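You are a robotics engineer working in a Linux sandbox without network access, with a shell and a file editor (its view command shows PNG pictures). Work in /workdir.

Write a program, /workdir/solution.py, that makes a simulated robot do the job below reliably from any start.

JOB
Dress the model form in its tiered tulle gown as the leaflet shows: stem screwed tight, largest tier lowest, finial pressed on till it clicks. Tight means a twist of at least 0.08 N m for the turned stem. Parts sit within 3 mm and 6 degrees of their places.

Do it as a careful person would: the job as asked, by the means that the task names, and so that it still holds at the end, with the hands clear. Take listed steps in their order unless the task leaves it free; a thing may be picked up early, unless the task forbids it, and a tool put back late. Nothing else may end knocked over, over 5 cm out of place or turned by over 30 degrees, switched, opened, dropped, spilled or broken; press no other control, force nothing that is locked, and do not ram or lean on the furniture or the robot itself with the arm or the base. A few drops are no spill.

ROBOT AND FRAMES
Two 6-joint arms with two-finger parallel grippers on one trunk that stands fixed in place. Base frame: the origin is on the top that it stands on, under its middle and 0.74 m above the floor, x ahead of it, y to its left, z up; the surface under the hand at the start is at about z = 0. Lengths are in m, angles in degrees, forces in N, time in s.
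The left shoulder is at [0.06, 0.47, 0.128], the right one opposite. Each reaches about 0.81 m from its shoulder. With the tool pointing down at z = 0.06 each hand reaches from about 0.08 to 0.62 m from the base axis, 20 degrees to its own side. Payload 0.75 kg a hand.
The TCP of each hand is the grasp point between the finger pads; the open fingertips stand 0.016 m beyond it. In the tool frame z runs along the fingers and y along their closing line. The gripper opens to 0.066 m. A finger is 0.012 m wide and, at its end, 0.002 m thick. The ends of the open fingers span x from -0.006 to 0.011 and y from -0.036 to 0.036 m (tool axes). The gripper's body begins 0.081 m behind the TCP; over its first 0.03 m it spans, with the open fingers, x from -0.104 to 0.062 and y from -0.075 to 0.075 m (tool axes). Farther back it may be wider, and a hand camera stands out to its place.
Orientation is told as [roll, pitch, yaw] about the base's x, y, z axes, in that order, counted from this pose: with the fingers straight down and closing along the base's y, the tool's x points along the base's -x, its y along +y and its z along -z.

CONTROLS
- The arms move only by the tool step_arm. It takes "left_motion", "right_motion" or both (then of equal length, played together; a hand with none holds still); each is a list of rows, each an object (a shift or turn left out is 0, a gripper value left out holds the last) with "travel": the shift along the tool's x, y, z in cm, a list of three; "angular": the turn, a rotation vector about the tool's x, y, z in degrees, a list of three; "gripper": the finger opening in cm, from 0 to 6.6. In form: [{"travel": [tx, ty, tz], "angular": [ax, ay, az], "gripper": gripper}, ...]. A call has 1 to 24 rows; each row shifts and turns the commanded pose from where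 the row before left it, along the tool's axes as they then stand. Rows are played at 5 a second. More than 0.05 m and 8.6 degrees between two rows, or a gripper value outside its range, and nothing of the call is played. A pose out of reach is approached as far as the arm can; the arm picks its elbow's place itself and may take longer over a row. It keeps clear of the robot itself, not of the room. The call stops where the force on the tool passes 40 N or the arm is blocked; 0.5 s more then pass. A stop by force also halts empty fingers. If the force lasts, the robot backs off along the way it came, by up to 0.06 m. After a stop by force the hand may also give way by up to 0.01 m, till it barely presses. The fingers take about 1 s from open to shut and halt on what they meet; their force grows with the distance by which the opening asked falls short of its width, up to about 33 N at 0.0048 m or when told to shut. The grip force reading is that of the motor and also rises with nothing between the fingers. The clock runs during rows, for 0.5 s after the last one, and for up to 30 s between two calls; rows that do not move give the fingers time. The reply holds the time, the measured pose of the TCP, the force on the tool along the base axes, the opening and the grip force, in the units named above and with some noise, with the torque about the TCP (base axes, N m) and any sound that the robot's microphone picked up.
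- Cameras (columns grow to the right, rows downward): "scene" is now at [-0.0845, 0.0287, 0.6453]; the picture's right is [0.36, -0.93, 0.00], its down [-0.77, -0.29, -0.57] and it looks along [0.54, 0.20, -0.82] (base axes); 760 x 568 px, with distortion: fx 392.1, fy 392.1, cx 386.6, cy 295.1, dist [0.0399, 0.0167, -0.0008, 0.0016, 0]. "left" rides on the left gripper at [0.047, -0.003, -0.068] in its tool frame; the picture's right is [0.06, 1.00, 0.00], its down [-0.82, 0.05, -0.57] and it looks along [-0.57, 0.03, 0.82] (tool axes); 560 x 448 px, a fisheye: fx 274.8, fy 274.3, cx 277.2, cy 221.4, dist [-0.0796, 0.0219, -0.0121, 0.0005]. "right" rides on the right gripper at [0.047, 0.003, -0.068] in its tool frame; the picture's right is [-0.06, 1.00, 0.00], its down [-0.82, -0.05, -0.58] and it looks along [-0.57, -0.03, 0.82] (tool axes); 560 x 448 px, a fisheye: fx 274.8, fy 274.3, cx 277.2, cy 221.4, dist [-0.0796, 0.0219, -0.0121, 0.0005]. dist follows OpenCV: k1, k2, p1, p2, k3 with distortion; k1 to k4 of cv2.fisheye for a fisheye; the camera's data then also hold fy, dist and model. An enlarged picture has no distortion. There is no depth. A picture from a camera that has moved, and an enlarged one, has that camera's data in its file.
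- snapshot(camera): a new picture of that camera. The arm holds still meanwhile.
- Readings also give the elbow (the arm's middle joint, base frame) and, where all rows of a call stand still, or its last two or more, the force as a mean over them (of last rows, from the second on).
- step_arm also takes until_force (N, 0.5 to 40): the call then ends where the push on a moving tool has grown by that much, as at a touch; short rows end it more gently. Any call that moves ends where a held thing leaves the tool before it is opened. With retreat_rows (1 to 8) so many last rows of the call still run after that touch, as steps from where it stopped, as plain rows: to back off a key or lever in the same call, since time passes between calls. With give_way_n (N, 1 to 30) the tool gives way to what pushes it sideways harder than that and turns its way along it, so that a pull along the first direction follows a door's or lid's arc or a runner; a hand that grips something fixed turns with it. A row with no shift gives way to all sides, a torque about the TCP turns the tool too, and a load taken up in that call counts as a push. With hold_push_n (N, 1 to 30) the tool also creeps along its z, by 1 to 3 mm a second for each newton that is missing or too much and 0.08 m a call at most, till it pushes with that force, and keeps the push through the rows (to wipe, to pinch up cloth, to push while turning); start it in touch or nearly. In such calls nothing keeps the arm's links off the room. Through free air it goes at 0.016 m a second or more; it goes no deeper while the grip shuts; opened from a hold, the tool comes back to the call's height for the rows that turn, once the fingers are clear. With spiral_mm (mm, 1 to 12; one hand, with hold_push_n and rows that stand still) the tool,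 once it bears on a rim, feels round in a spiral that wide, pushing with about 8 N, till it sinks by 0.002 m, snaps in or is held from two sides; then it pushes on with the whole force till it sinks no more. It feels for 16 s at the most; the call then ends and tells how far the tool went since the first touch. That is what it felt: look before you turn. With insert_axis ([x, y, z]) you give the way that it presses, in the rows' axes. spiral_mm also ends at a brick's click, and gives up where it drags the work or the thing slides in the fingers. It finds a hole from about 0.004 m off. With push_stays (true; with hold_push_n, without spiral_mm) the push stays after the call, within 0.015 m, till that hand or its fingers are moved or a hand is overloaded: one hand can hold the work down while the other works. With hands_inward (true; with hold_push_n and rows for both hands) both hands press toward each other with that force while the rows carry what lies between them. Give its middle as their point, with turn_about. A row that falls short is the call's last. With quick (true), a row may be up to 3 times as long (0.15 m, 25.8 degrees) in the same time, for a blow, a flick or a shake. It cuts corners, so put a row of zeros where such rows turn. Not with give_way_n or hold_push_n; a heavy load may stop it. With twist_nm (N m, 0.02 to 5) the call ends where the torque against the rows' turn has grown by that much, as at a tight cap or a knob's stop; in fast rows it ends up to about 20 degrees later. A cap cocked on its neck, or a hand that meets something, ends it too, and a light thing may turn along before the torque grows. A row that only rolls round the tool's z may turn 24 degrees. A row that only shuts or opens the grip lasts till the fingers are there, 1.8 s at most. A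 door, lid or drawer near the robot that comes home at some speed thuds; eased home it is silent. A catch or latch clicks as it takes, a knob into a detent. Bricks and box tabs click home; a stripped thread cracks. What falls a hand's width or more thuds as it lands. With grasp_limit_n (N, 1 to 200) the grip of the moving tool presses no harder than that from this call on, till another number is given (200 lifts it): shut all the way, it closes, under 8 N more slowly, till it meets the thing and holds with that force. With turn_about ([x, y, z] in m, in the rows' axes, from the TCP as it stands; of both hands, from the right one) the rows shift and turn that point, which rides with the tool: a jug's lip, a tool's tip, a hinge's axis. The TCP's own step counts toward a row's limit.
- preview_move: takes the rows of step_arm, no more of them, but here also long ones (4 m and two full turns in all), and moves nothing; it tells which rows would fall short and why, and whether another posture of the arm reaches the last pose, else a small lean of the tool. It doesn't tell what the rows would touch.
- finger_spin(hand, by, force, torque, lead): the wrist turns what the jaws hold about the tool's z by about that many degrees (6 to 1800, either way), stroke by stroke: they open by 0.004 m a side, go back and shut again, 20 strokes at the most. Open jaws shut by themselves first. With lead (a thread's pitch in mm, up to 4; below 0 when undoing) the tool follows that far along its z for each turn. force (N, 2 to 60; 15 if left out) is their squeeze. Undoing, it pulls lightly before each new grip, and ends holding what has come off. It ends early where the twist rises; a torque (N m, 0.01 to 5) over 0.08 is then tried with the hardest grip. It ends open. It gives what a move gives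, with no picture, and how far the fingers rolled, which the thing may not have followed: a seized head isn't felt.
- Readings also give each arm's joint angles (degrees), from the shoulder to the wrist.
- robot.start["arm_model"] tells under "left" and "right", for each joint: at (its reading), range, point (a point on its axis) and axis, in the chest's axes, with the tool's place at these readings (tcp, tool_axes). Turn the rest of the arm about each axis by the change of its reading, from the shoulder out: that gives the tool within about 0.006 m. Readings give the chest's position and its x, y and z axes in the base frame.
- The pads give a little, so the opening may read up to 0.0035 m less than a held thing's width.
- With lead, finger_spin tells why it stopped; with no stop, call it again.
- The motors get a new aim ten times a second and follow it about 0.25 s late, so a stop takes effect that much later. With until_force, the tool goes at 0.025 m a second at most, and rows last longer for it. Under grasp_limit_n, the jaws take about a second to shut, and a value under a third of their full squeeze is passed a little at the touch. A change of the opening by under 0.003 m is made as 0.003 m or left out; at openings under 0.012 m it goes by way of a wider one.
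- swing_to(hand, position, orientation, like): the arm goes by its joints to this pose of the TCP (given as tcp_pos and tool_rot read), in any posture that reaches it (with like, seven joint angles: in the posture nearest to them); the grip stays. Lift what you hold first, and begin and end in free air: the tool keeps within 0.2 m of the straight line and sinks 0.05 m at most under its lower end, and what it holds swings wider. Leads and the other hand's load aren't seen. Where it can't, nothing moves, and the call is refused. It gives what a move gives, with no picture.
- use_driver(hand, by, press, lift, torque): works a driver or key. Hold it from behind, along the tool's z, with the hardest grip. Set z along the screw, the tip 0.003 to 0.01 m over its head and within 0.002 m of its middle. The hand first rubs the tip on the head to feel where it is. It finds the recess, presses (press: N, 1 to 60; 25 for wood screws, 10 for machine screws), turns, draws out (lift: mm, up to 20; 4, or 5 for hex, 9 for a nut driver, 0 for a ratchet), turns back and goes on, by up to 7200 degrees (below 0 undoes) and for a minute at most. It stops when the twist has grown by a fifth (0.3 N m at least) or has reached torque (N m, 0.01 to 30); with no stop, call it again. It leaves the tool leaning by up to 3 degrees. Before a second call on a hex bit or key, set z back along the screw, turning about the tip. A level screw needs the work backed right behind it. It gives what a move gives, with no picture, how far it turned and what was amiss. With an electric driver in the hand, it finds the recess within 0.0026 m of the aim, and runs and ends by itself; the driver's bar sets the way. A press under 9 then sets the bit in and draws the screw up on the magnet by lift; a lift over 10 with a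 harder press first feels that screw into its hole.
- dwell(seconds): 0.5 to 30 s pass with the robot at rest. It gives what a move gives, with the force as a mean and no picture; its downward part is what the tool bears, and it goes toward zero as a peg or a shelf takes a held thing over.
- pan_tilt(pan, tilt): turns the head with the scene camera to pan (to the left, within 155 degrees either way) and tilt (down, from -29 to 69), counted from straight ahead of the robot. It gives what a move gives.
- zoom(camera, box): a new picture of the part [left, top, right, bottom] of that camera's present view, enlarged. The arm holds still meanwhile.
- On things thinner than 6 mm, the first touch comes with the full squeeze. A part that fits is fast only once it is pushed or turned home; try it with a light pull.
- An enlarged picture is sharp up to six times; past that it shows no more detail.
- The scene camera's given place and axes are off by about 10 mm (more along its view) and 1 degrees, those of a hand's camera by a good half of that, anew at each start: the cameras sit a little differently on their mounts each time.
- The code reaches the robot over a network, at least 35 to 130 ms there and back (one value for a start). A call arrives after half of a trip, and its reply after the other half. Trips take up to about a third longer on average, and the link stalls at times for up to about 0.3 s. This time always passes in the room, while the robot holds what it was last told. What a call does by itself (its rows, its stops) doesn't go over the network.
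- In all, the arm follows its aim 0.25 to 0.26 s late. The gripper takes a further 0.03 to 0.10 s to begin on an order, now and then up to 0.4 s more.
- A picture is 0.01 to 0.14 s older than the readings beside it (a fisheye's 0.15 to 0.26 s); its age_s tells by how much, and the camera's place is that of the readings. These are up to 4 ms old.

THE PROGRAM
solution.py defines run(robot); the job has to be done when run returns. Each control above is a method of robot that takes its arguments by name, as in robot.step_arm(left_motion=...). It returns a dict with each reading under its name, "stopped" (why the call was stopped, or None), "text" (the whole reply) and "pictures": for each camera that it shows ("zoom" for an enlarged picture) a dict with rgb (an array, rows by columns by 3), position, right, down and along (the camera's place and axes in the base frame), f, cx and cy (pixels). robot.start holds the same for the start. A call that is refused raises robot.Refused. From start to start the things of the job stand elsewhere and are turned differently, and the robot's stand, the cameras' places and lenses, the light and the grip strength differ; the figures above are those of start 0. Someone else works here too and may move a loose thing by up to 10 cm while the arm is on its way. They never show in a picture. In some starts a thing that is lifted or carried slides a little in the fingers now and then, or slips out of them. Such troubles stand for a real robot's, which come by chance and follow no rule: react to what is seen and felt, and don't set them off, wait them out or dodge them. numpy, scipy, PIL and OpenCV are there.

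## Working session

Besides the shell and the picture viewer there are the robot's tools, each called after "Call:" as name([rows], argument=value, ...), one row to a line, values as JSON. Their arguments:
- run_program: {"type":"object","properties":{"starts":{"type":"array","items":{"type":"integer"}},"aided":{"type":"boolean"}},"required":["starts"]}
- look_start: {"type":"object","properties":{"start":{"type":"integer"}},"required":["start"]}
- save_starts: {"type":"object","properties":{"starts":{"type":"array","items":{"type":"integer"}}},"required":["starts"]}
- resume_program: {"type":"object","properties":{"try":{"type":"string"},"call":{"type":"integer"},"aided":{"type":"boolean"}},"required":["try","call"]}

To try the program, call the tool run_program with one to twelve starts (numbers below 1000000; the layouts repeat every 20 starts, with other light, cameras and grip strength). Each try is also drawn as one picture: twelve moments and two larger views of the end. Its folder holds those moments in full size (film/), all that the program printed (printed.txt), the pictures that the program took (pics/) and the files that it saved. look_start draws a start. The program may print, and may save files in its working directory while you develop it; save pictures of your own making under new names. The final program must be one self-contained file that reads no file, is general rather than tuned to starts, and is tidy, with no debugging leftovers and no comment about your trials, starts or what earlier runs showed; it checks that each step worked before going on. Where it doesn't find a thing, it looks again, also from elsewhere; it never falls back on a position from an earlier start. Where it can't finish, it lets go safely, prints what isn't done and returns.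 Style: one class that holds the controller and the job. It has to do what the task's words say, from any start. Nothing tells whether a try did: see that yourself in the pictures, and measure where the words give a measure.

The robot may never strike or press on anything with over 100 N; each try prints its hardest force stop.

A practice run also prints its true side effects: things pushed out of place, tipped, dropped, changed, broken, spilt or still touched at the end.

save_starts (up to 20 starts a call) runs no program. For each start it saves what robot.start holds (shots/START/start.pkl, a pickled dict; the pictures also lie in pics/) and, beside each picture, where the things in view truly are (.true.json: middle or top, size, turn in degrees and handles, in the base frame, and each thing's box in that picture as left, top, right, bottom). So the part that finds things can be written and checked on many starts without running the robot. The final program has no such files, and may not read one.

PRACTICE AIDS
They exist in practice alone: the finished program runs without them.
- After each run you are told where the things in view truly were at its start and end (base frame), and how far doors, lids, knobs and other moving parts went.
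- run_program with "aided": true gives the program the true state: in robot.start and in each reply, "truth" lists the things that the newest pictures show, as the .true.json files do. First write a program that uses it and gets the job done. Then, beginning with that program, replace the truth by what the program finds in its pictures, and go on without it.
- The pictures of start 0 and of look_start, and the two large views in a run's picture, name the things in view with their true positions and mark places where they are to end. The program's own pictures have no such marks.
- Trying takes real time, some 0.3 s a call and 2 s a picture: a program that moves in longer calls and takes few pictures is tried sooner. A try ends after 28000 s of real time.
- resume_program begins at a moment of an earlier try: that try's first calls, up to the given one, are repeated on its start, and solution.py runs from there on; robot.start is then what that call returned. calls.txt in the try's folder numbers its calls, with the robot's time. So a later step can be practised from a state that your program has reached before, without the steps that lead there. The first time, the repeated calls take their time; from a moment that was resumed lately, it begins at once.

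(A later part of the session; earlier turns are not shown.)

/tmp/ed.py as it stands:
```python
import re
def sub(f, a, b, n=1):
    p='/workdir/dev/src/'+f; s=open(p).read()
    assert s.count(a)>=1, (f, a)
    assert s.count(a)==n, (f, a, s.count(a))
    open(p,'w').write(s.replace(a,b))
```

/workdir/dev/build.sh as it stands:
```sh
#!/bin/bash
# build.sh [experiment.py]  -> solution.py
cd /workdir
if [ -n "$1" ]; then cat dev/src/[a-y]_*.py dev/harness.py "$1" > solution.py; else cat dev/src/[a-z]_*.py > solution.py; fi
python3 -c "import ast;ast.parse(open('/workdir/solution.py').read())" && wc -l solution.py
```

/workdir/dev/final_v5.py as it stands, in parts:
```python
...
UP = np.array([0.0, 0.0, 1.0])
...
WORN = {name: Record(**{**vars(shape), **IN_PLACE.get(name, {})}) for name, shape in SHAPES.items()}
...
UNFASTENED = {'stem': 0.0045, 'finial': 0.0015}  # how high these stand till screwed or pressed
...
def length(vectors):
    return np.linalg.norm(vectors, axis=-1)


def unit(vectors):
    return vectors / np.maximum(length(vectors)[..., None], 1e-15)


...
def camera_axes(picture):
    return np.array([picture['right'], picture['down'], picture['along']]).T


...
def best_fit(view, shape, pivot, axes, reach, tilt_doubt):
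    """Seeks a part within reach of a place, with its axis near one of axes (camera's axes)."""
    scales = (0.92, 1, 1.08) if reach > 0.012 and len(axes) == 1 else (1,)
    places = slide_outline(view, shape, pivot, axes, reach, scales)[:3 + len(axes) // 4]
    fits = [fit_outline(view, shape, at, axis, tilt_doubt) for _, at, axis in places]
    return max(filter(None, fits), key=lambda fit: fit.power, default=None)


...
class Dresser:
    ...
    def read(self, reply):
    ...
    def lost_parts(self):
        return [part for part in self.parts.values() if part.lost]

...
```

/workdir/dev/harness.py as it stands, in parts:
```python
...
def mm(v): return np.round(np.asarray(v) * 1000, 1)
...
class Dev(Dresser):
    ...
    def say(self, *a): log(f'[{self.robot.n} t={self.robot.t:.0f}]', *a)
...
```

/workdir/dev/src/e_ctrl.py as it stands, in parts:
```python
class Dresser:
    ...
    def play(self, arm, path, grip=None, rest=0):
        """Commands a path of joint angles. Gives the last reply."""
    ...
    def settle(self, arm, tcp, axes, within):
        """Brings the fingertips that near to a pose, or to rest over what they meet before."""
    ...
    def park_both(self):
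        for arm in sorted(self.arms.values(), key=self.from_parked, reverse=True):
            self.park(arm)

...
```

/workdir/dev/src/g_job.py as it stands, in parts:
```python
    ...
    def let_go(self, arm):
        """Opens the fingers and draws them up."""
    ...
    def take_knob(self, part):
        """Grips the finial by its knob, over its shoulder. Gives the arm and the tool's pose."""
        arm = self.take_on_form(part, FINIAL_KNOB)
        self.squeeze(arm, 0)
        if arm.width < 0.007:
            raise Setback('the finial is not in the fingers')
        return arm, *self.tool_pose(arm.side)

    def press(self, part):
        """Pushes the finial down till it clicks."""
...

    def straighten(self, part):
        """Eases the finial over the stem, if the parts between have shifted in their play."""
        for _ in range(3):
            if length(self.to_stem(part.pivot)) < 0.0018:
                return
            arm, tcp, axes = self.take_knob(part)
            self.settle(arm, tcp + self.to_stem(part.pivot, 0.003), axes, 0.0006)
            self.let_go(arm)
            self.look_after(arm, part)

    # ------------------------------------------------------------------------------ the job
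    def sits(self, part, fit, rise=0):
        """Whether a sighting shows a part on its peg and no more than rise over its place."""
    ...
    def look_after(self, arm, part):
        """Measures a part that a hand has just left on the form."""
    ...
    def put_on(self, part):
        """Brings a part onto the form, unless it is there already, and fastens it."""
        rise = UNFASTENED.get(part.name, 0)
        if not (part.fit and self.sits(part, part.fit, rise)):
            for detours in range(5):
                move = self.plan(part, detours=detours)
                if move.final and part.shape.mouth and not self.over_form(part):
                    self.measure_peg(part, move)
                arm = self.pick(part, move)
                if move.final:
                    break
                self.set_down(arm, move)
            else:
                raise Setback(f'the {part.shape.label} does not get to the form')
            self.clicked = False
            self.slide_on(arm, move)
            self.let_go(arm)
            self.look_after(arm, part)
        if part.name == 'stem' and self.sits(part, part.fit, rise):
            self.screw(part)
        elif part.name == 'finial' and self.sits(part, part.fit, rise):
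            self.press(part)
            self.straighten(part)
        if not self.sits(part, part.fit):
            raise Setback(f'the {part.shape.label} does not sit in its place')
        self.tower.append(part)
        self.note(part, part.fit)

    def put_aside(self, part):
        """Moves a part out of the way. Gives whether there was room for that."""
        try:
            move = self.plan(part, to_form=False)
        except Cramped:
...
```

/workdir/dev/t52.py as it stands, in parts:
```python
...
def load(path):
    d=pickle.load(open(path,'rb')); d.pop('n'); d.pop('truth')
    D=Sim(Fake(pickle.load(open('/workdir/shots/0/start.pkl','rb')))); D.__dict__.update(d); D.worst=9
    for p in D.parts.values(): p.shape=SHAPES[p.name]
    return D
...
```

```bash
cd /workdir; python3 - <<'EOF'
exec(open('/tmp/ed.py').read())
sub('g_job.py', """            self.tower.append(part)
            return
        for other in self.lost_parts():
""", """            self.tower.append(part)
            return
        if part.name not in UNFASTENED and not part.lost and part.fit and self.sits(part, part.fit):
            self.put_on(part)  # it is on already, and a lost part may be on top of it
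            return
        for other in self.lost_parts():
""", 1)
EOF
diff dev/src_bak14/g_job.py dev/src/g_job.py
cat > /tmp/p286.py <<'EOF'
import os,cv2,numpy as np,glob,json,sys
exec(open('/workdir/dev/final_v5.py').read())
np.set_printoptions(suppress=True)
R='/workdir/runs/080_start'+sys.argv[1]; top=np.array([float(sys.argv[2]),float(sys.argv[3]),0.273])
fs=sorted(glob.glob(R+'/pics/*_zoom.png'),key=lambda f:int(os.path.basename(f).split('_')[0]))[-12:]
ims=[]
for f in fs:
    j=json.load(open(f[:-3]+'json')); im=cv2.imread(f); rgb=im[...,::-1].copy()
    v=Record(place=np.array(j['position']),axes=camera_axes(j),f=j['f'],centre=np.array([j['cx'],j['cy']]),rgb=rgb,blurred={},fields={},size=np.array(rgb.shape[1::-1]),tone=np.log(rgb+np.float32(25)))
    mid=np.r_[(v.size/2-v.centre)/v.f,1]; d=length(top-v.place)
    fit=best_fit(v,WORN['finial'],unit(mid)*d,UP[None]@v.axes,0.015,0.2)
    print(os.path.basename(f),np.round(v.place*1000),np.round(v.axes[:,2],2), f'{fit.power:.2f} {np.round(1000*(v.place+v.axes@fit.pivot),1)}' if fit else 'none')
    ims.append(cv2.resize((255*(im/255.)**0.7).astype('u1'),(300,240)))
cv2.imwrite('/tmp/m286.png',np.vstack([np.hstack(ims[i:i+4]) for i in range(0,12,4)]))
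EOF
OMP_NUM_THREADS=1 python3 /tmp/p286.py 286 0.269 0.067
```

```text
504a505,507
>         if part.name not in UNFASTENED and not part.lost and part.fit and self.sits(part, part.fit):
>             self.put_on(part)  # it is on already, and a lost part may be on top of it
>             return
1166_zoom.png [287. 394. 126.] [ 0.    0.03 -1.  ] 0.20 [ 268.4  461.5 -194.7]
1170_zoom.png [214. 151. 316.] [ 0.51 -0.86 -0.07] 0.30 [262.7  65.4 294.5]
1171_zoom.png [214. 152. 316.] [ 0.51 -0.86 -0.07] 0.18 [258.4  73.8 233.4]
1187_zoom.png [220. 149. 322.] [ 0.52 -0.85 -0.06] 0.32 [262.7  75.4 245.3]
1189_zoom.png [243. 134. 387.] [ 0.29 -0.78 -0.56] 0.68 [258.6  79.1 280.3]
1205_zoom.png [245. 131. 376.] [ 0.27 -0.77 -0.58] 0.69 [258.8  78.7 279.3]
1207_zoom.png [242. 136. 390.] [ 0.28 -0.78 -0.56] 0.71 [258.7  78.6 279.1]
1223_zoom.png [238. 131. 376.] [ 0.28 -0.77 -0.57] 0.69 [258.4  78.6 279.1]
1225_zoom.png [241. 136. 389.] [ 0.28 -0.79 -0.55] 0.70 [258.6  78.9 279.2]
1241_zoom.png [237. 133. 376.] [ 0.28 -0.78 -0.56] 0.68 [258.1  78.5 278.9]
1243_zoom.png [239. 137. 392.] [ 0.28 -0.79 -0.54] 0.71 [258.3  78.4 278.9]
1255_zoom.png [239. 133. 378.] [ 0.28 -0.78 -0.56] 0.66 [258.2  78.6 278.9]
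```

```bash
cd /workdir; f=$(grep -l "DONE finial \[317.9" runs/076_start*/dev.log); echo $f; grep -n "CHECKPOINT press" -A40 $f | cut -c1-200 | grep -v "NOTE"; grep "DONE" $f | cut -c1-80; ls $(dirname $f)/states; grep -h " errors" $f | tail -3; cat dev/e7[0-3].py | head -60
```

```text
runs/076_start272/dev.log
247:[738 t=835] CHECKPOINT press
248-[740 t=837]   fit left finial r15 pw 0.60 at [317.9  23.5 275. ] mv [ 0.3 -0.3  0.3] tilt 0.3 dt 0.4
249-[746 t=844]    settle 0.8 z 277.9 -0.6,-0.9,-0.1:3 -0.5,-0.6,0.4:2 -0.1,1.1,0.1:1 -0.3,0.7,0.3:-1 0.2,0.2,0.6:-1
251-[758 t=857]   fit left finial r10 pw 0.60 at [317.7  23.9 274.1] mv [-0.8  0.8  1.1] tilt 0.6 dt 0.6
252-[758 t=857] PRESS 296.6:0:w13.2 296.0:7:w13.2 296.1:6:w13.2 296.1:0:w13.2 295.9:4:w13.2 295.6:11:w13.2 294.6:10:w13.2 294.7:1:w13.2
253-[758 t=857] DONE finial [317.9  23.6 273.3] None
254-[761 t=864] PRINT The form is dressed.
255-[761 t=864] END cpu 50
[266 t=302] DONE stem [316.   21.   46.4] None
[297 t=341] DONE cage [318.5  22.2  79.9] None
[328 t=384] DONE largest [318.5  22.2 104.1] None
[361 t=426] DONE large [318.9  21.9 126. ] None
[399 t=473] DONE medium [318.8  21.5 148.1] None
[440 t=524] DONE small [318.7  22.6 170. ] None
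[481 t=563] DONE sash [318.5  22.5 186. ] None
[594 t=646] DONE bodice [319.6  23.2 253.5] None
[628 t=690] DONE ruff [318.6  23.1 247.7] None
[690 t=773] DONE choker [319.   23.  255.5] None
[758 t=857] DONE finial [317.9  23.6 273.3] None
1.pkl
133.pkl
267.pkl
298.pkl
329.pkl
362.pkl
400.pkl
441.pkl
482.pkl
553.pkl
595.pkl
629.pkl
659.pkl
691.pkl
738.pkl
74.pkl
[69 t=102]  errors left [-0.0, 0.1, -0.1, 3.5, 1.7, -1.1, -0.0, -0.0, 0.1, 0.2, -0.1, -0.0, -4.0, 1.3, -4.0, 0.2, 0.2, 0.1]
[69 t=102]  errors right [0.2, -0.0, 0.2, 2.9, 2.2, 0.6, 21.4, -2.8, -0.0, -0.0, -0.1, 0.0, 2.4, 4.1, 1.9, -0.2, -0.1, -0.1]
[69 t=102]  errors scene [0.0, 0.0, 0.0, 0.0, 0.0, 0.0, 0.0, 0.0, 0.0, 0.0, 0.0, 0.0, -12.2, -4.3, -10.0, -0.5, -0.3, -0.5]
@guard
def run(robot):
    D = Dev(robot); D.park_both(); arm = D.arms['left']; rng = np.random.default_rng(1); out = []; t0 = time.time()
    while len(out) < 1800 and time.time() - t0 < 500:
        r, b = rng.uniform(0.08, 0.18), rng.uniform(-105, 75) * DEG
        tcp = np.array([0.06 + r * np.cos(b), 0.47 + r * np.sin(b), rng.uniform(0.01, 0.05)])
        axes = tool_axes(rng.uniform(0, 2 * np.pi), rng.uniform(-55, 60) * DEG)
        way = D.joints_for('left', tcp + np.linspace(0.06, 0, 4)[:, None] * UP, axes)
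        if joint_room(way).min() < -3 * DEG or base_distance(way).min() > 0.245: continue
        rows = motion_rows(np.vstack([np.linspace(arm.aim, way[0], 4), way[1:]]))
        out.append((tcp, axes, way, robot.preview_move(left_motion=rows)['text']))
    pickle.dump(out, open('zone.pkl', 'wb')); print(len(out))
@guard
def run(robot):
    D = Dev(robot); D.park_both(); arm = D.arms['left']; rng = np.random.default_rng(2); P = []
    while len(P) < 600:
        r, b = rng.uniform(0.11, 0.16), rng.uniform(-105, 75) * DEG
        tcp = np.array([0.06 + r * np.cos(b), 0.47 + r * np.sin(b), rng.uniform(0.015, 0.03)])
        axes = tool_axes(rng.uniform(0, 2 * np.pi), rng.uniform(-45, 57) * DEG)
        way = D.joints_for('left', tcp + np.linspace(0.06, 0, 4)[:, None] * UP, axes)
        if joint_room(way).min() < -1 * DEG or not 0.175 < base_distance(way).min() < 0.225: continue
        P.append((tcp, axes, way))
    out = {}
    for mode in ('wide', 'row', 'narrow'):
        if mode == 'narrow': D.squeeze(arm, 0.038); robot.dwell(seconds=1)
        out[mode] = []
        for tcp, axes, way in P:
            rows = motion_rows(np.vstack([np.linspace(arm.aim, way[0], 4), way[1:]]))
            if mode == 'row': rows[0]['gripper'] = 3.8
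            out[mode].append((tcp, axes, way, robot.preview_move(left_motion=rows)['text']))
        print(mode, sum('body' in o[3] for o in out[mode]))
    pickle.dump(out, open('zone.pkl', 'wb'))
@guard
def run(robot):
    D = Dev(robot); D.park_both(); arm = D.arms['left']
    def ok(r, b, heading, lean):
        axes = tool_axes((b + heading) * DEG, lean * DEG)
        tcp = np.array([0.06 + r * np.cos(b * DEG), 0.47 + r * np.sin(b * DEG), 0.008]) - PINCH * axes[:, 2]
        way = D.joints_for('left', tcp + np.linspace(0.06, -0.002, 4)[:, None] * UP, axes)
        rows = motion_rows(np.vstack([np.linspace(arm.aim, way[0], 4), way[1:]]))
        t = robot.preview_move(left_motion=rows)['text']
        return 'short' not in t, joint_room(way).min() / DEG
    for opening in (0.066, 0.038):
        D.squeeze(arm, opening); robot.dwell(seconds=1)
        for heading, lean in ((0, -15), (0, -25), (0, -35), (0, -43), (170, 30), (170, 45), (30, -30), (-30, -30), (60, -30)):
            row = []
            for b in (-100, -70, -45, -20, 0, 20, 45):
                lo, hi = 0.095, 0.191
                for _ in range(6):
                    m = (lo + hi) / 2
                    if ok(m, b, heading, lean)[0]: hi = m
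                    else: lo = m
                row.append(f'{1000 * hi:.0f}({ok(hi, b, heading, lean)[1]:.0f})')
            print(opening, heading, lean, ' '.join(row))
class Short(Dev):
    def plan(self, part, *a, **k):
        done = self.__dict__.setdefault('shorted', set())
        first = part.name in ('stem', 'sash', 'bodice', 'ruff', 'choker', 'finial') and part.name not in done and not any(x.load for x in self.arms.values())
        done.add(part.name)
        globals()['SHORTS'] = (0.008, 0) if first else (0, 0.004, 0.008)
```

```bash
cd /workdir; python3 - <<'EOF'
exec(open('/tmp/ed.py').read())
s=open('/workdir/dev/src/g_job.py').read()
a=s.index("    def straighten(self, part):"); b=s.index("    # ------------------------------------------------------------------------------ the job")
new='''    def nudge(self, part, way):
        """Draws the finial aside, and the form with it. Gives whether it went along."""
        arm, tcp, axes = self.take_knob(part)
        before = part.pivot
        self.settle(arm, tcp + way, axes, 0.0006)
        self.let_go(arm)
        self.look_after(arm, part)
        return (part.pivot - before) @ unit(way) > 0.0006

    def straighten(self, part):
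        """Eases the finial over the stem, if the parts between have shifted in their play. A form
        that doesn't give is at the end of its play, and is eased back to the middle of it."""
        for _ in range(3):
            way = self.to_stem(part.pivot, 0.003)
            if length(way) < 0.0018:
                return
            if not self.nudge(part, way):
                self.nudge(part, -0.002 * unit(way))
                return

'''
open('/workdir/dev/src/g_job.py','w').write(s[:a]+new+s[b:])
EOF
cat > dev/e76.py <<'EOF'
class N(Dev):
    def tr(self, tag):
        self.robot.snapshot(camera='scene')
        T = self.robot.truth
        self.say('TRUE', tag, {k: T[k]['centre'][:2] for k in ('foot', 'largest', 'small', 'sash', 'bodice', 'ruff', 'choker', 'finial') if k in T})
    def nudge(self, part, way):
        p = part.pivot; r = super().nudge(part, way); self.say('NUDGE', mm(way), 'moved', mm(part.pivot - p), r); self.tr('after'); return r
    bias = np.zeros(3)
    def to_stem(self, point, most=np.inf):
        return super().to_stem(point - self.bias, most)
@guard
def run(robot):
    D = N(robot, '/workdir/runs/076_start272/states/738.pkl'); part = D.parts['finial']
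    D.press(part); D.tr('pressed'); D.say('offset', mm(D.to_stem(part.pivot)))
    for bias in ((-0.0055, 0, 0), (0.001, 0.0055, 0), (0.004, -0.004, 0)):
        D.bias = np.array(bias); D.say('BIAS', bias)
        try: D.straighten(part)
        except Setback as e: D.say('SETBACK', e)
    D.bias = np.zeros(3); D.say('NO BIAS'); D.straighten(part); D.park_both()
EOF
dev/build.sh dev/e76.py
```

```text
2009 solution.py
```

Call:
resume_program(try="076_start272", call=738, aided=true)

```text
start 272: the program ran to its end; ended at 977 s after 137 calls; force stops 0; side effects: none; picture: runs/081_start272/film.png
truly, at the start (base frame, m): model form foot middle [0.314, 0.013, 0.017], turned 34.0 degrees; hoop cage middle [0.149, -0.014, 0.038], turned 173.0 degrees; largest tulle tier middle [0.41, 0.488, 0.056], turned 64.0 degrees; large tulle tier middle [0.435, 0.239, 0.046], turned 89.0 degrees; medium tulle tier middle [0.392, -0.151, 0.04], turned 80.0 degrees; small tulle tier middle [0.459, 0.083, 0.033], turned 91.0 degrees; satin sash middle [0.156, 0.364, 0.014], turned -145.0 degrees; model bodice middle [0.247, 0.559, 0.014], turned 130.0 degrees; neck ruff middle [0.142, 0.215, 0.006], turned -145.0 degrees; pearl choker middle [0.161, 0.113, 0.004], turned -55.0 degrees; turned stem middle [0.227, 0.216, 0.014], turned 144.0 degrees; neck finial middle [0.321, 0.157, 0.01], turned -98.0 degrees; feed block middle [0.445, -0.5, 0.027], turned -90.0 degrees; rubber buffer middle [0.295, -0.418, 0.007], turned -90.0 degrees; thumb nut middle [0.445, -0.595, 0.008], turned 90.0 degrees; fluter yoke middle [0.39, -0.325, 0.014], turned -90.0 degrees
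truly, at the end (base frame, m): model form foot middle [0.315, 0.015, 0.017], turned 33.0 degrees; largest tulle tier middle [0.315, 0.015, 0.062], turned -6.0 degrees; large tulle tier middle [0.315, 0.015, 0.094], turned 60.0 degrees; medium tulle tier middle [0.316, 0.015, 0.123], turned 100.0 degrees; small tulle tier middle [0.315, 0.015, 0.152], turned 122.0 degrees; satin sash middle [0.316, 0.014, 0.186], turned -33.0 degrees; model bodice middle [0.317, 0.015, 0.228], turned 82.0 degrees; neck ruff middle [0.316, 0.015, 0.246], turned 88.0 degrees; pearl choker middle [0.316, 0.015, 0.255], turned 88.0 degrees; turned stem middle [0.315, 0.015, 0.046], turned 169.0 degrees; neck finial middle [0.316, 0.015, 0.273], turned 157.0 degrees; rubber buffer middle [0.295, -0.418, 0.007], turned -90.0 degrees; half bearing middle [0.22, -0.418, 0.008], turned -90.0 degrees; feed block middle [0.445, -0.5, 0.027], turned -90.0 degrees; rubber buffer middle [0.295, -0.362, 0.007], turned -90.0 degrees; half bearing middle [0.22, -0.362, 0.008], turned -90.0 degrees
```

```bash
cd /workdir; grep -E "TRUE|NUDGE|BIAS|offset|SETBACK|Error|settle" runs/081_start272/dev.log | cut -c1-290
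```

```text
[760 t=858] TRUE pressed {'foot': [0.315, 0.015], 'largest': [0.315, 0.015], 'small': [0.315, 0.015], 'sash': [0.315, 0.015], 'bodice': [0.316, 0.015], 'ruff': [0.315, 0.015], 'choker': [0.315, 0.015], 'finial': [0.315, 0.016]}
[760 t=858] offset [ 0.3 -0.7 -0. ]
[760 t=858] BIAS (-0.0055, 0, 0)
[772 t=872]    settle 0.8 z 277.2 0.0,0.7,-0.7:2 -0.6,0.1,1.2:-2 -0.1,-0.9,2.0:2 0.4,-0.1,1.3:0 -0.3,0.6,-1.7:-1 1.8,-0.9,-0.6:1 -0.6,1.6,-1.4:-2 -0.3,-2.1,1.2:0 -0.2,-0.0,-0.6:1
[779 t=879] NUDGE [-3.  -0.4 -0. ] moved [-0.9 -0.3  0.3] True
[780 t=879] TRUE after {'foot': [0.315, 0.015], 'largest': [0.315, 0.015], 'small': [0.315, 0.015], 'sash': [0.315, 0.015], 'bodice': [0.315, 0.015], 'ruff': [0.314, 0.015], 'choker': [0.315, 0.015], 'finial': [0.314, 0.015]}
[789 t=888] NUDGE [-3.  -0.3 -0. ] moved [-0.3 -0.1 -0.2] False
[790 t=888] TRUE after {'foot': [0.315, 0.015], 'largest': [0.315, 0.015], 'small': [0.315, 0.015], 'sash': [0.315, 0.015], 'bodice': [0.315, 0.015], 'ruff': [0.314, 0.015], 'choker': [0.315, 0.015], 'finial': [0.314, 0.015]}
[798 t=897]    settle 0.8 z 277.1 -1.2,0.7,-0.2:2 0.3,1.2,0.2:-1 1.3,1.3,1.7:-2 -0.2,-0.3,0.3:0
[805 t=905]    settle 0.6 z 276.6 -0.6,-0.8,0.1:0 0.2,-1.0,0.3:-0 0.2,-0.7,0.2:6 -0.8,0.8,0.3:4 0.4,-0.9,0.2:-1 0.0,0.2,0.3:4
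[808 t=908] NUDGE [2.  0.2 0. ] moved [ 1.9 -0.3 -0.2] True
[809 t=908] TRUE after {'foot': [0.315, 0.015], 'largest': [0.315, 0.015], 'small': [0.315, 0.015], 'sash': [0.315, 0.015], 'bodice': [0.317, 0.015], 'ruff': [0.316, 0.015], 'choker': [0.316, 0.015], 'finial': [0.316, 0.015]}
[809 t=908] BIAS (0.001, 0.0055, 0)
[818 t=916] NUDGE [ 0.4  3.  -0. ] moved [0.  0.3 0.1] False
[819 t=916] TRUE after {'foot': [0.315, 0.015], 'largest': [0.315, 0.015], 'small': [0.315, 0.015], 'sash': [0.315, 0.015], 'bodice': [0.317, 0.015], 'ruff': [0.316, 0.015], 'choker': [0.316, 0.015], 'finial': [0.316, 0.015]}
[826 t=924] SETBACK the finial is not in the fingers
[826 t=924] BIAS (0.004, -0.004, 0)
[835 t=934]    settle 0.8 z 277.3 1.5,0.3,0.5:3 -1.2,-0.1,-0.3:2 0.8,1.1,-0.9:2 -1.0,3.2,0.3:-3 -0.8,-1.2,1.0:-1 0.9,-0.1,0.6:-1
[841 t=940] NUDGE [ 1.9 -2.3 -0. ] moved [ 0.2 -0.8 -0. ] True
[842 t=940] TRUE after {'foot': [0.315, 0.015], 'largest': [0.315, 0.015], 'small': [0.315, 0.015], 'sash': [0.315, 0.015], 'bodice': [0.317, 0.015], 'ruff': [0.316, 0.015], 'choker': [0.316, 0.015], 'finial': [0.316, 0.015]}
[851 t=950]    settle 0.8 z 277.0 -0.1,2.1,0.6:2 0.6,0.9,0.2:-2 1.2,-0.5,-0.5:-3 -0.8,-0.8,-0.6:1 -0.8,-1.1,-0.5:2 0.5,0.4,1.4:2
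[857 t=957]    settle 0.6 z 278.4 -0.6,-0.0,-0.3:-0 -0.1,-1.1,0.1:1 0.3,-0.8,-0.2:4 -0.5,0.7,0.2:4 0.4,-0.5,-0.0:4
[860 t=960] NUDGE [ 2.1 -2.2 -0. ] moved [ 0.1 -0.3 -0.1] False
[861 t=960] TRUE after {'foot': [0.315, 0.015], 'largest': [0.315, 0.015], 'small': [0.315, 0.014], 'sash': [0.316, 0.014], 'bodice': [0.317, 0.014], 'ruff': [0.316, 0.014], 'choker': [0.316, 0.014], 'finial': [0.316, 0.014]}
[873 t=972] NUDGE [-1.4  1.5  0. ] moved [-0.1  1.   0.1] True
[874 t=972] TRUE after {'foot': [0.315, 0.015], 'largest': [0.315, 0.015], 'small': [0.315, 0.015], 'sash': [0.316, 0.014], 'bodice': [0.317, 0.015], 'ruff': [0.316, 0.015], 'choker': [0.316, 0.015], 'finial': [0.316, 0.015]}
[874 t=972] NO BIAS
```

```bash
cd /workdir; python3 - <<'EOF'
old=open('/workdir/dev/src_bak14/g_job.py').read(); s=open('/workdir/dev/src/g_job.py').read()
m="    # ------------------------------------------------------------------------------ the job"
s=s[:s.index("    def nudge(self, part, way):")]+old[old.index("    def straighten(self, part):"):old.index(m)]+s[s.index(m):]
open('/workdir/dev/src/g_job.py','w').write(s)
EOF
diff -r dev/src_bak14 dev/src; dev/build.sh; awk 'length>100' solution.py; cp solution.py dev/final_v6.py; cp -r dev/src dev/src_bak15; diff dev/final_v5.py solution.py; grep -n "open(\|pickle\|/workdir\|truth" solution.py; df -h . | tail -1
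```

```text
diff -r dev/src_bak14/g_job.py dev/src/g_job.py
504a505,507
>         if part.name not in UNFASTENED and not part.lost and part.fit and self.sits(part, part.fit):
>             self.put_on(part)  # it is on already, and a lost part may be on top of it
>             return
1833 solution.py
1773a1774,1776
>         if part.name not in UNFASTENED and not part.lost and part.fit and self.sits(part, part.fit):
>             self.put_on(part)  # it is on already, and a lost part may be on top of it
>             return
/dev/vda        252G   54G   28G  67% /
```

Call:
run_program(starts=[289,290,293,294,295,296,297,298,299,320])

```text
start 289: the program ran to its end; ended at 789 s after 692 calls; force stops 0; side effects: none; picture: runs/082_start289/film.png
truly, at the start (base frame, m): model form foot middle [0.327, 0.033, 0.017], turned -60.0 degrees; hoop cage middle [0.138, -0.095, 0.038], turned -51.0 degrees; largest tulle tier middle [0.42, 0.467, 0.056], turned -179.0 degrees; large tulle tier middle [0.406, 0.266, 0.046], turned 88.0 degrees; medium tulle tier middle [0.466, -0.168, 0.04], turned -174.0 degrees; small tulle tier middle [0.465, 0.08, 0.033], turned 90.0 degrees; satin sash middle [0.204, 0.209, 0.014], turned 142.0 degrees; model bodice middle [0.165, 0.05, 0.04], turned -38.0 degrees; neck ruff middle [0.26, 0.425, 0.006], turned 114.0 degrees; pearl choker middle [0.282, -0.161, 0.004], turned -129.0 degrees; turned stem middle [0.336, 0.138, 0.014], turned -94.0 degrees; neck finial middle [0.132, 0.214, 0.01], turned -148.0 degrees; double bearing middle [0.295, -0.25, 0.015], turned -90.0 degrees; half bearing middle [0.22, -0.25, 0.008], turned -90.0 degrees; gown leaflet middle [0.638, 0.175, 0.133], turned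 -90.0 degrees; double bearing middle [0.295, -0.306, 0.015], turned -90.0 degrees
truly, at the end (base frame, m): model form foot middle [0.328, 0.032, 0.017], turned -61.0 degrees; largest tulle tier middle [0.327, 0.032, 0.062], turned 131.0 degrees; large tulle tier middle [0.328, 0.032, 0.094], turned 67.0 degrees; medium tulle tier middle [0.327, 0.032, 0.123], turned -154.0 degrees; small tulle tier middle [0.328, 0.031, 0.152], turned 109.0 degrees; satin sash middle [0.328, 0.032, 0.186], turned 132.0 degrees; model bodice middle [0.327, 0.03, 0.228], turned -19.0 degrees; neck ruff middle [0.328, 0.031, 0.246], turned -167.0 degrees; pearl choker middle [0.327, 0.032, 0.255], turned 77.0 degrees; turned stem middle [0.328, 0.032, 0.046], turned -177.0 degrees; neck finial middle [0.328, 0.031, 0.273], turned 159.0 degrees; rubber buffer middle [0.295, -0.418, 0.007], turned -90.0 degrees; feed block middle [0.445, -0.5, 0.027], turned -90.0 degrees; half bearing middle [0.22, -0.418, 0.008], turned -90.0 degrees; rubber buffer middle [0.295, -0.362, 0.007], turned -90.0 degrees; half bearing middle [0.22, -0.362, 0.008], turned -90.0 degrees
The form is dressed.

start 290: the program ran to its end; ended at 696 s after 2015 calls; force stops 3, the hardest at 46 N; side effects: none; picture: runs/082_start290/film.png
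truly, at the start (base frame, m): model form foot middle [0.3, 0.095, 0.017], turned -90.0 degrees; hoop cage middle [0.184, -0.12, 0.038], turned 45.0 degrees; largest tulle tier middle [0.407, 0.466, 0.056], turned 72.0 degrees; large tulle tier middle [0.44, 0.255, 0.046], turned 90.0 degrees; medium tulle tier middle [0.385, -0.106, 0.04], turned -101.0 degrees; small tulle tier middle [0.445, 0.079, 0.033], turned 34.0 degrees; satin sash middle [0.159, 0.009, 0.014], turned 179.0 degrees; model bodice middle [0.201, 0.265, 0.04], turned 164.0 degrees; neck ruff middle [0.293, 0.27, 0.006], turned -167.0 degrees; pearl choker middle [0.163, 0.155, 0.004], turned 90.0 degrees; turned stem middle [0.104, 0.083, 0.014], turned 177.0 degrees; neck finial middle [0.183, 0.323, 0.01], turned -37.0 degrees; double bearing middle [0.295, -0.25, 0.015], turned -90.0 degrees; half bearing middle [0.22, -0.25, 0.008], turned -90.0 degrees; double bearing middle [0.295, -0.306, 0.015], turned -90.0 degrees; half bearing middle [0.22, -0.306, 0.008], turned -90.0 degrees
truly, at the end (base frame, m): model form foot middle [0.3, 0.095, 0.017], turned -90.0 degrees; hoop cage middle [0.184, -0.12, 0.038], turned 45.0 degrees; largest tulle tier middle [0.407, 0.466, 0.056], turned 72.0 degrees; large tulle tier middle [0.44, 0.255, 0.046], turned 90.0 degrees; medium tulle tier middle [0.385, -0.106, 0.04], turned -101.0 degrees; small tulle tier middle [0.445, 0.079, 0.033], turned 34.0 degrees; satin sash middle [0.159, 0.009, 0.014], turned 179.0 degrees; model bodice middle [0.222, 0.254, 0.04], turned 177.0 degrees; neck ruff middle [0.293, 0.27, 0.006], turned -167.0 degrees; pearl choker middle [0.168, 0.15, 0.004], turned 99.0 degrees; turned stem middle [0.163, 0.284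, 0.014], turned -50.0 degrees; neck finial middle [0.185, 0.325, 0.01], turned 54.0 degrees; rubber buffer middle [0.295, -0.418, 0.007], turned -90.0 degrees; feed block middle [0.445, -0.5, 0.027], turned -90.0 degrees; half bearing middle [0.22, -0.418, 0.008], turned -90.0 degrees; rubber buffer middle [0.295, -0.362, 0.007], turned -90.0 degrees
Setback: the turned stem is not where it was
Setback: the left arm stopped: stopped in row 4 (left hand): the force on the tool passed its limit at 46 N (the readings are from after the stop); the commanded pose is now the measured one
Setback: the left arm stopped: stopped in row 3 (left hand): the force on the tool passed its limit at 45 N (the readings are from after the stop); the commanded pose is now the measured one
Setback: the turned stem is not where it was
Setback: the left arm stopped: stopped in row 3 (left hand): the force on the tool passed its limit at 44 N (the readings are from after the stop); the commanded pose is now the measured one
Setback: the turned stem did not stay where it was put
Setback: the turned stem is not where it was
Setback: the turned stem is not where it was
Setback: the turned stem is not where it was
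Setback: the turned stem is not where it was
Setback: the turned stem is not where it was
Setback: the turned stem does not get to the form
Not done: turned stem, hoop cage, largest tier, large tier, medium tier, small tier, satin sash, bodice, neck ruff, pearl choker, finial

start 293: the program ran to its end; ended at 745 s after 824 calls; force stops 0; side effects: none; picture: runs/082_start293/film.png
truly, at the start (base frame, m): model form foot middle [0.304, 0.102, 0.017], turned -88.0 degrees; hoop cage middle [0.274, -0.087, 0.038], turned 13.0 degrees; largest tulle tier middle [0.405, 0.482, 0.056], turned 25.0 degrees; large tulle tier middle [0.408, 0.273, 0.046], turned 97.0 degrees; medium tulle tier middle [0.475, -0.148, 0.04], turned -145.0 degrees; small tulle tier middle [0.457, 0.044, 0.033], turned 95.0 degrees; satin sash middle [0.123, 0.279, 0.014], turned 22.0 degrees; model bodice middle [0.192, 0.371, 0.04], turned 173.0 degrees; neck ruff middle [0.197, 0.518, 0.006], turned 173.0 degrees; pearl choker middle [0.252, 0.207, 0.004], turned 36.0 degrees; turned stem middle [0.114, 0.192, 0.014], turned 127.0 degrees; neck finial middle [0.264, 0.353, 0.01], turned 8.0 degrees; feed block middle [0.445, -0.5, 0.027], turned -90.0 degrees; rubber buffer middle [0.295, -0.418, 0.007], turned -90.0 degrees; thumb nut middle [0.445, -0.595, 0.008], turned 90.0 degrees; fluter yoke middle [0.39, -0.325, 0.014], turned -90.0 degrees
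truly, at the end (base frame, m): model form foot middle [0.304, 0.102, 0.017], turned -88.0 degrees; hoop cage middle [0.304, 0.102, 0.058], turned 23.0 degrees; largest tulle tier middle [0.304, 0.102, 0.062], turned -22.0 degrees; large tulle tier middle [0.304, 0.102, 0.094], turned 76.0 degrees; medium tulle tier middle [0.304, 0.102, 0.123], turned -115.0 degrees; small tulle tier middle [0.304, 0.102, 0.152], turned 55.0 degrees; satin sash middle [0.304, 0.102, 0.186], turned 3.0 degrees; model bodice middle [0.304, 0.103, 0.228], turned 165.0 degrees; neck ruff middle [0.304, 0.102, 0.246], turned -154.0 degrees; pearl choker middle [0.304, 0.102, 0.255], turned -33.0 degrees; turned stem middle [0.304, 0.102, 0.046], turned -56.0 degrees; neck finial middle [0.304, 0.102, 0.273], turned 100.0 degrees; rubber buffer middle [0.295, -0.418, 0.007], turned -90.0 degrees; feed block middle [0.445, -0.5, 0.027], turned -90.0 degrees; half bearing middle [0.22, -0.418, 0.008], turned -90.0 degrees; rubber buffer middle [0.295, -0.362, 0.007], turned -90.0 degrees
Setback: the finial is not where it was
The form is dressed.

start 294: the program ran to its end; ended at 863 s after 881 calls; force stops 0; side effects: none; picture: runs/082_start294/film.png
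truly, at the start (base frame, m): model form foot middle [0.338, 0.088, 0.017], turned -85.0 degrees; hoop cage middle [0.186, -0.087, 0.038], turned 155.0 degrees; largest tulle tier middle [0.416, 0.479, 0.056], turned 87.0 degrees; large tulle tier middle [0.417, 0.267, 0.046], turned 164.0 degrees; medium tulle tier middle [0.412, -0.088, 0.04], turned 30.0 degrees; small tulle tier middle [0.465, 0.08, 0.033], turned 90.0 degrees; satin sash middle [0.15, 0.241, 0.014], turned 4.0 degrees; model bodice middle [0.072, 0.225, 0.04], turned 20.0 degrees; neck ruff middle [0.021, 0.321, 0.006], turned -108.0 degrees; pearl choker middle [0.137, 0.045, 0.004], turned 9.0 degrees; turned stem middle [0.226, 0.201, 0.014], turned 107.0 degrees; neck finial middle [0.28, 0.302, 0.01], turned -176.0 degrees; chalk cartridge middle [0.395, 0.635, 0.022], turned 90.0 degrees; double bearing middle [0.295, -0.25, 0.015], turned -90.0 degrees; half bearing middle [0.22, -0.25, 0.008], turned -90.0 degrees; puffer ball middle [0.475, 0.685, 0.025], turned 90.0 degrees
truly, at the end (base frame, m): model form foot middle [0.339, 0.086, 0.017], turned -85.0 degrees; largest tulle tier middle [0.339, 0.085, 0.062], turned 36.0 degrees; large tulle tier middle [0.34, 0.085, 0.094], turned 144.0 degrees; medium tulle tier middle [0.339, 0.085, 0.123], turned 31.0 degrees; small tulle tier middle [0.339, 0.086, 0.152], turned 50.0 degrees; satin sash middle [0.339, 0.086, 0.186], turned -25.0 degrees; model bodice middle [0.341, 0.085, 0.228], turned 60.0 degrees; neck ruff middle [0.339, 0.086, 0.246], turned 133.0 degrees; pearl choker middle [0.34, 0.086, 0.255], turned 65.0 degrees; turned stem middle [0.339, 0.086, 0.046], turned 123.0 degrees; neck finial middle [0.34, 0.086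, 0.273], turned 137.0 degrees; rubber buffer middle [0.295, -0.418, 0.007], turned -90.0 degrees; feed block middle [0.445, -0.5, 0.027], turned -90.0 degrees; half bearing middle [0.22, -0.418, 0.008], turned -90.0 degrees; rubber buffer middle [0.295, -0.362, 0.007], turned -90.0 degrees; half bearing middle [0.22, -0.362, 0.008], turned -90.0 degrees
Setback: the pearl choker is not in the fingers
The form is dressed.

start 295: the program ran to its end; ended at 826 s after 713 calls; force stops 0; side effects: none; picture: runs/082_start295/film.png
truly, at the start (base frame, m): model form foot middle [0.3, 0.08, 0.017], turned -99.0 degrees; hoop cage middle [0.207, -0.093, 0.038], turned -43.0 degrees; largest tulle tier middle [0.407, 0.452, 0.056], turned 94.0 degrees; large tulle tier middle [0.442, 0.234, 0.046], turned 90.0 degrees; medium tulle tier middle [0.433, -0.08, 0.04], turned 94.0 degrees; small tulle tier middle [0.442, 0.079, 0.033], turned -80.0 degrees; satin sash middle [0.299, 0.267, 0.014], turned -165.0 degrees; model bodice middle [0.203, 0.337, 0.04], turned 162.0 degrees; neck ruff middle [0.244, 0.428, 0.006], turned -54.0 degrees; pearl choker middle [0.317, 0.182, 0.004], turned -37.0 degrees; turned stem middle [0.191, 0.179, 0.014], turned -94.0 degrees; neck finial middle [0.243, 0.213, 0.01], turned 74.0 degrees; feed block middle [0.445, -0.5, 0.027], turned -90.0 degrees; rubber buffer middle [0.295, -0.418, 0.007], turned -90.0 degrees; thumb nut middle [0.445, -0.595, 0.008], turned 90.0 degrees; fluter yoke middle [0.39, -0.325, 0.014], turned -90.0 degrees
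truly, at the end (base frame, m): model form foot middle [0.3, 0.08, 0.017], turned -99.0 degrees; hoop cage middle [0.3, 0.08, 0.058], turned -22.0 degrees; largest tulle tier middle [0.3, 0.08, 0.062], turned 37.0 degrees; large tulle tier middle [0.3, 0.08, 0.094], turned 61.0 degrees; medium tulle tier middle [0.3, 0.08, 0.123], turned 114.0 degrees; small tulle tier middle [0.3, 0.079, 0.152], turned -140.0 degrees; satin sash middle [0.3, 0.08, 0.186], turned 145.0 degrees; model bodice middle [0.299, 0.08, 0.228], turned -90.0 degrees; neck ruff middle [0.3, 0.08, 0.246], turned -84.0 degrees; pearl choker middle [0.301, 0.08, 0.255], turned 109.0 degrees; turned stem middle [0.3, 0.08, 0.046], turned -151.0 degrees; neck finial middle [0.301, 0.08, 0.273], turned -167.0 degrees; rubber buffer middle [0.295, -0.418, 0.007], turned -90.0 degrees; half bearing middle [0.22, -0.418, 0.008], turned -90.0 degrees; feed block middle [0.445, -0.5, 0.027], turned -90.0 degrees; rubber buffer middle [0.295, -0.362, 0.007], turned -90.0 degrees
Setback: the left arm stopped: stopped in row 8 (left hand): the held thing left the tool; the commanded pose is now the measured one
The form is dressed.

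start 296: the program ran to its end; ended at 837 s after 926 calls; force stops 0; side effects: none; picture: runs/082_start296/film.png
truly, at the start (base frame, m): model form foot middle [0.322, 0.076, 0.017], turned -10.0 degrees; hoop cage middle [0.155, -0.143, 0.038], turned 87.0 degrees; largest tulle tier middle [0.43, 0.44, 0.056], turned 90.0 degrees; large tulle tier middle [0.436, 0.239, 0.046], turned 91.0 degrees; medium tulle tier middle [0.451, -0.133, 0.04], turned 93.0 degrees; small tulle tier middle [0.46, 0.078, 0.033], turned 86.0 degrees; satin sash middle [0.269, 0.368, 0.014], turned -161.0 degrees; model bodice middle [0.249, 0.217, 0.04], turned -3.0 degrees; neck ruff middle [0.248, 0.467, 0.006], turned -86.0 degrees; pearl choker middle [0.224, 0.023, 0.004], turned 61.0 degrees; turned stem middle [0.158, 0.365, 0.014], turned -60.0 degrees; neck finial middle [0.312, 0.42, 0.01], turned -174.0 degrees; feed block middle [0.445, -0.5, 0.027], turned -90.0 degrees; rubber buffer middle [0.295, -0.418, 0.007], turned -90.0 degrees; thumb nut middle [0.445, -0.595, 0.008], turned 90.0 degrees; fluter yoke middle [0.39, -0.325, 0.014], turned -90.0 degrees
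truly, at the end (base frame, m): model form foot middle [0.323, 0.075, 0.017], turned -10.0 degrees; hoop cage middle [0.323, 0.074, 0.058], turned 118.0 degrees; largest tulle tier middle [0.322, 0.075, 0.062], turned 42.0 degrees; large tulle tier middle [0.323, 0.075, 0.094], turned 71.0 degrees; medium tulle tier middle [0.323, 0.075, 0.123], turned 113.0 degrees; small tulle tier middle [0.323, 0.075, 0.152], turned 87.0 degrees; satin sash middle [0.323, 0.075, 0.186], turned 139.0 degrees; model bodice middle [0.323, 0.074, 0.228], turned 7.0 degrees; neck ruff middle [0.323, 0.075, 0.246], turned -124.0 degrees; pearl choker middle [0.323, 0.075, 0.255], turned 1.0 degrees; turned stem middle [0.323, 0.075, 0.046], turned -39.0 degrees; neck finial middle [0.323, 0.075, 0.273], turned 138.0 degrees; rubber buffer middle [0.295, -0.418, 0.007], turned -90.0 degrees; feed block middle [0.445, -0.5, 0.027], turned -90.0 degrees; half bearing middle [0.22, -0.418, 0.008], turned -90.0 degrees; rubber buffer middle [0.295, -0.362, 0.007], turned -90.0 degrees
Setback: the left arm stopped: stopped in row 5 (left hand): the held thing left the tool; the commanded pose is now the measured one
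The form is dressed.

start 297: the program ran to its end; ended at 826 s after 851 calls; force stops 0; side effects: none; picture: runs/082_start297/film.png
truly, at the start (base frame, m): model form foot middle [0.284, 0.057, 0.017], turned -88.0 degrees; hoop cage middle [0.219, -0.125, 0.038], turned -52.0 degrees; largest tulle tier middle [0.363, 0.459, 0.056], turned -121.0 degrees; large tulle tier middle [0.431, 0.25, 0.046], turned 90.0 degrees; medium tulle tier middle [0.401, -0.136, 0.04], turned -111.0 degrees; small tulle tier middle [0.423, 0.056, 0.033], turned -11.0 degrees; satin sash middle [0.126, 0.007, 0.014], turned -14.0 degrees; model bodice middle [0.077, 0.186, 0.04], turned -71.0 degrees; neck ruff middle [0.309, 0.25, 0.006], turned -175.0 degrees; pearl choker middle [0.292, 0.143, 0.004], turned 171.0 degrees; turned stem middle [0.214, 0.256, 0.014], turned 154.0 degrees; neck finial middle [0.201, 0.491, 0.01], turned -109.0 degrees; double bearing middle [0.295, -0.25, 0.015], turned -90.0 degrees; half bearing middle [0.22, -0.25, 0.008], turned -90.0 degrees; double bearing middle [0.295, -0.306, 0.015], turned -90.0 degrees; fluter yoke middle [0.39, -0.325, 0.014], turned -90.0 degrees
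truly, at the end (base frame, m): model form foot middle [0.284, 0.055, 0.017], turned -88.0 degrees; hoop cage middle [0.284, 0.054, 0.058], turned -42.0 degrees; largest tulle tier middle [0.284, 0.054, 0.062], turned 180.0 degrees; large tulle tier middle [0.284, 0.055, 0.094], turned 61.0 degrees; medium tulle tier middle [0.284, 0.055, 0.123], turned -80.0 degrees; small tulle tier middle [0.284, 0.054, 0.152], turned -20.0 degrees; satin sash middle [0.284, 0.054, 0.186], turned 86.0 degrees; model bodice middle [0.283, 0.054, 0.228], turned -51.0 degrees; neck ruff middle [0.284, 0.054, 0.246], turned 150.0 degrees; pearl choker middle [0.284, 0.055, 0.255], turned -161.0 degrees; turned stem middle [0.284, 0.055, 0.046], turned 179.0 degrees; neck finial middle [0.284, 0.054, 0.273], turned 137.0 degrees; rubber buffer middle [0.295, -0.418, 0.007], turned -90.0 degrees; feed block middle [0.445, -0.5, 0.027], turned -90.0 degrees; half bearing middle [0.22, -0.418, 0.008], turned -90.0 degrees; rubber buffer middle [0.295, -0.362, 0.007], turned -90.0 degrees
The form is dressed.

start 298: the program ran to its end; ended at 744 s after 602 calls; force stops 0; side effects: none; picture: runs/082_start298/film.png
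truly, at the start (base frame, m): model form foot middle [0.282, 0.074, 0.017], turned -93.0 degrees; hoop cage middle [0.207, -0.124, 0.038], turned -60.0 degrees; largest tulle tier middle [0.425, 0.442, 0.056], turned 86.0 degrees; large tulle tier middle [0.44, 0.255, 0.046], turned 90.0 degrees; medium tulle tier middle [0.381, -0.15, 0.04], turned -170.0 degrees; small tulle tier middle [0.442, 0.089, 0.033], turned 158.0 degrees; satin sash middle [0.221, 0.341, 0.014], turned 159.0 degrees; model bodice middle [0.162, 0.074, 0.04], turned -48.0 degrees; neck ruff middle [0.175, 0.189, 0.006], turned -117.0 degrees; pearl choker middle [0.317, 0.233, 0.004], turned -66.0 degrees; turned stem middle [0.281, 0.336, 0.014], turned -170.0 degrees; neck finial middle [0.081, 0.171, 0.01], turned 25.0 degrees; feed block middle [0.445, -0.5, 0.027], turned -90.0 degrees; rubber buffer middle [0.295, -0.418, 0.007], turned -90.0 degrees; thumb nut middle [0.445, -0.595, 0.008], turned 90.0 degrees; fluter yoke middle [0.39, -0.325, 0.014], turned -90.0 degrees
truly, at the end (base frame, m): model form foot middle [0.282, 0.074, 0.017], turned -93.0 degrees; hoop cage middle [0.282, 0.074, 0.058], turned -40.0 degrees; largest tulle tier middle [0.282, 0.074, 0.062], turned 26.0 degrees; large tulle tier middle [0.282, 0.074, 0.094], turned 50.0 degrees; medium tulle tier middle [0.282, 0.074, 0.123], turned -145.0 degrees; small tulle tier middle [0.282, 0.074, 0.152], turned 177.0 degrees; satin sash middle [0.282, 0.074, 0.186], turned 140.0 degrees; model bodice middle [0.282, 0.073, 0.228], turned -38.0 degrees; neck ruff middle [0.283, 0.074, 0.246], turned -127.0 degrees; pearl choker middle [0.282, 0.074, 0.255], turned -104.0 degrees; turned stem middle [0.282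, 0.074, 0.046], turned 120.0 degrees; neck finial middle [0.283, 0.074, 0.273], turned 119.0 degrees; rubber buffer middle [0.295, -0.418, 0.007], turned -90.0 degrees; feed block middle [0.445, -0.5, 0.027], turned -90.0 degrees; half bearing middle [0.22, -0.418, 0.008], turned -90.0 degrees; rubber buffer middle [0.295, -0.362, 0.007], turned -90.0 degrees
The form is dressed.

start 299: the program ran to its end; ended at 897 s after 1019 calls; force stops 0; side effects: none; picture: runs/082_start299/film.png
truly, at the start (base frame, m): model form foot middle [0.32, 0.072, 0.017], turned 95.0 degrees; hoop cage middle [0.226, -0.102, 0.038], turned -106.0 degrees; largest tulle tier middle [0.494, 0.462, 0.056], turned -72.0 degrees; large tulle tier middle [0.42, 0.247, 0.046], turned 89.0 degrees; medium tulle tier middle [0.422, -0.115, 0.04], turned -114.0 degrees; small tulle tier middle [0.448, 0.059, 0.033], turned 90.0 degrees; satin sash middle [0.285, 0.257, 0.014], turned -51.0 degrees; model bodice middle [0.181, 0.547, 0.04], turned -129.0 degrees; neck ruff middle [0.181, 0.302, 0.006], turned 100.0 degrees; pearl choker middle [0.197, 0.015, 0.004], turned -152.0 degrees; turned stem middle [0.296, 0.175, 0.014], turned 68.0 degrees; neck finial middle [0.139, 0.123, 0.01], turned 129.0 degrees; feed block middle [0.445, -0.5, 0.027], turned -90.0 degrees; rubber buffer middle [0.295, -0.418, 0.007], turned -90.0 degrees; thumb nut middle [0.445, -0.595, 0.008], turned 90.0 degrees; fluter yoke middle [0.39, -0.325, 0.014], turned -90.0 degrees
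truly, at the end (base frame, m): model form foot middle [0.32, 0.071, 0.017], turned 95.0 degrees; largest tulle tier middle [0.32, 0.071, 0.062], turned -125.0 degrees; large tulle tier middle [0.32, 0.071, 0.094], turned 70.0 degrees; medium tulle tier middle [0.32, 0.071, 0.123], turned -94.0 degrees; small tulle tier middle [0.32, 0.071, 0.152], turned 80.0 degrees; satin sash middle [0.32, 0.072, 0.186], turned -41.0 degrees; model bodice middle [0.32, 0.073, 0.228], turned 144.0 degrees; neck ruff middle [0.32, 0.072, 0.246], turned 98.0 degrees; pearl choker middle [0.32, 0.071, 0.255], turned 108.0 degrees; turned stem middle [0.32, 0.071, 0.046], turned -81.0 degrees; neck finial middle [0.32, 0.072, 0.273], turned 134.0 degrees; rubber buffer middle [0.295, -0.418, 0.007], turned -90.0 degrees; feed block middle [0.445, -0.5, 0.027], turned -90.0 degrees; half bearing middle [0.22, -0.418, 0.008], turned -90.0 degrees; rubber buffer middle [0.295, -0.362, 0.007], turned -90.0 degrees; half bearing middle [0.22, -0.362, 0.008], turned -90.0 degrees
The form is dressed.

start 320: the program ran to its end; ended at 850 s after 1090 calls; force stops 0; side effects: none; picture: runs/082_start320/film.png
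truly, at the start (base frame, m): model form foot middle [0.288, 0.11, 0.017], turned -93.0 degrees; hoop cage middle [0.185, -0.145, 0.038], turned 103.0 degrees; largest tulle tier middle [0.391, 0.477, 0.056], turned -140.0 degrees; large tulle tier middle [0.442, 0.234, 0.046], turned 90.0 degrees; medium tulle tier middle [0.421, -0.079, 0.04], turned -79.0 degrees; small tulle tier middle [0.444, 0.072, 0.033], turned 84.0 degrees; satin sash middle [0.279, 0.29, 0.014], turned 141.0 degrees; model bodice middle [0.134, 0.168, 0.04], turned 169.0 degrees; neck ruff middle [0.18, 0.36, 0.006], turned 26.0 degrees; pearl choker middle [0.125, 0.066, 0.004], turned -38.0 degrees; turned stem middle [0.263, 0.007, 0.014], turned 19.0 degrees; neck finial middle [0.199, 0.258, 0.01], turned -110.0 degrees; double bearing middle [0.295, -0.25, 0.015], turned -90.0 degrees; chalk cartridge middle [0.395, 0.635, 0.022], turned 90.0 degrees; half bearing middle [0.22, -0.25, 0.008], turned -90.0 degrees; double bearing middle [0.295, -0.306, 0.015], turned -90.0 degrees
truly, at the end (base frame, m): model form foot middle [0.289, 0.108, 0.017], turned -94.0 degrees; largest tulle tier middle [0.289, 0.109, 0.062], turned 159.0 degrees; large tulle tier middle [0.289, 0.109, 0.094], turned 50.0 degrees; medium tulle tier middle [0.289, 0.109, 0.123], turned -76.0 degrees; small tulle tier middle [0.289, 0.109, 0.152], turned 108.0 degrees; satin sash middle [0.289, 0.109, 0.186], turned 99.0 degrees; model bodice middle [0.289, 0.111, 0.228], turned -162.0 degrees; neck ruff middle [0.288, 0.11, 0.246], turned 3.0 degrees; pearl choker middle [0.288, 0.11, 0.255], turned -46.0 degrees; turned stem middle [0.289, 0.108, 0.046], turned -85.0 degrees; neck finial middle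 [0.289, 0.11, 0.273], turned 57.0 degrees; rubber buffer middle [0.295, -0.418, 0.007], turned -90.0 degrees; feed block middle [0.445, -0.5, 0.027], turned -90.0 degrees; half bearing middle [0.22, -0.418, 0.008], turned -90.0 degrees; rubber buffer middle [0.295, -0.362, 0.007], turned -90.0 degrees; half bearing middle [0.22, -0.362, 0.008], turned -90.0 degrees
Setback: the neck ruff is not in the fingers
Setback: the left arm stopped: stopped in row 4 (left hand): the held thing left the tool; the commanded pose is now the measured one
The form is dressed.
```

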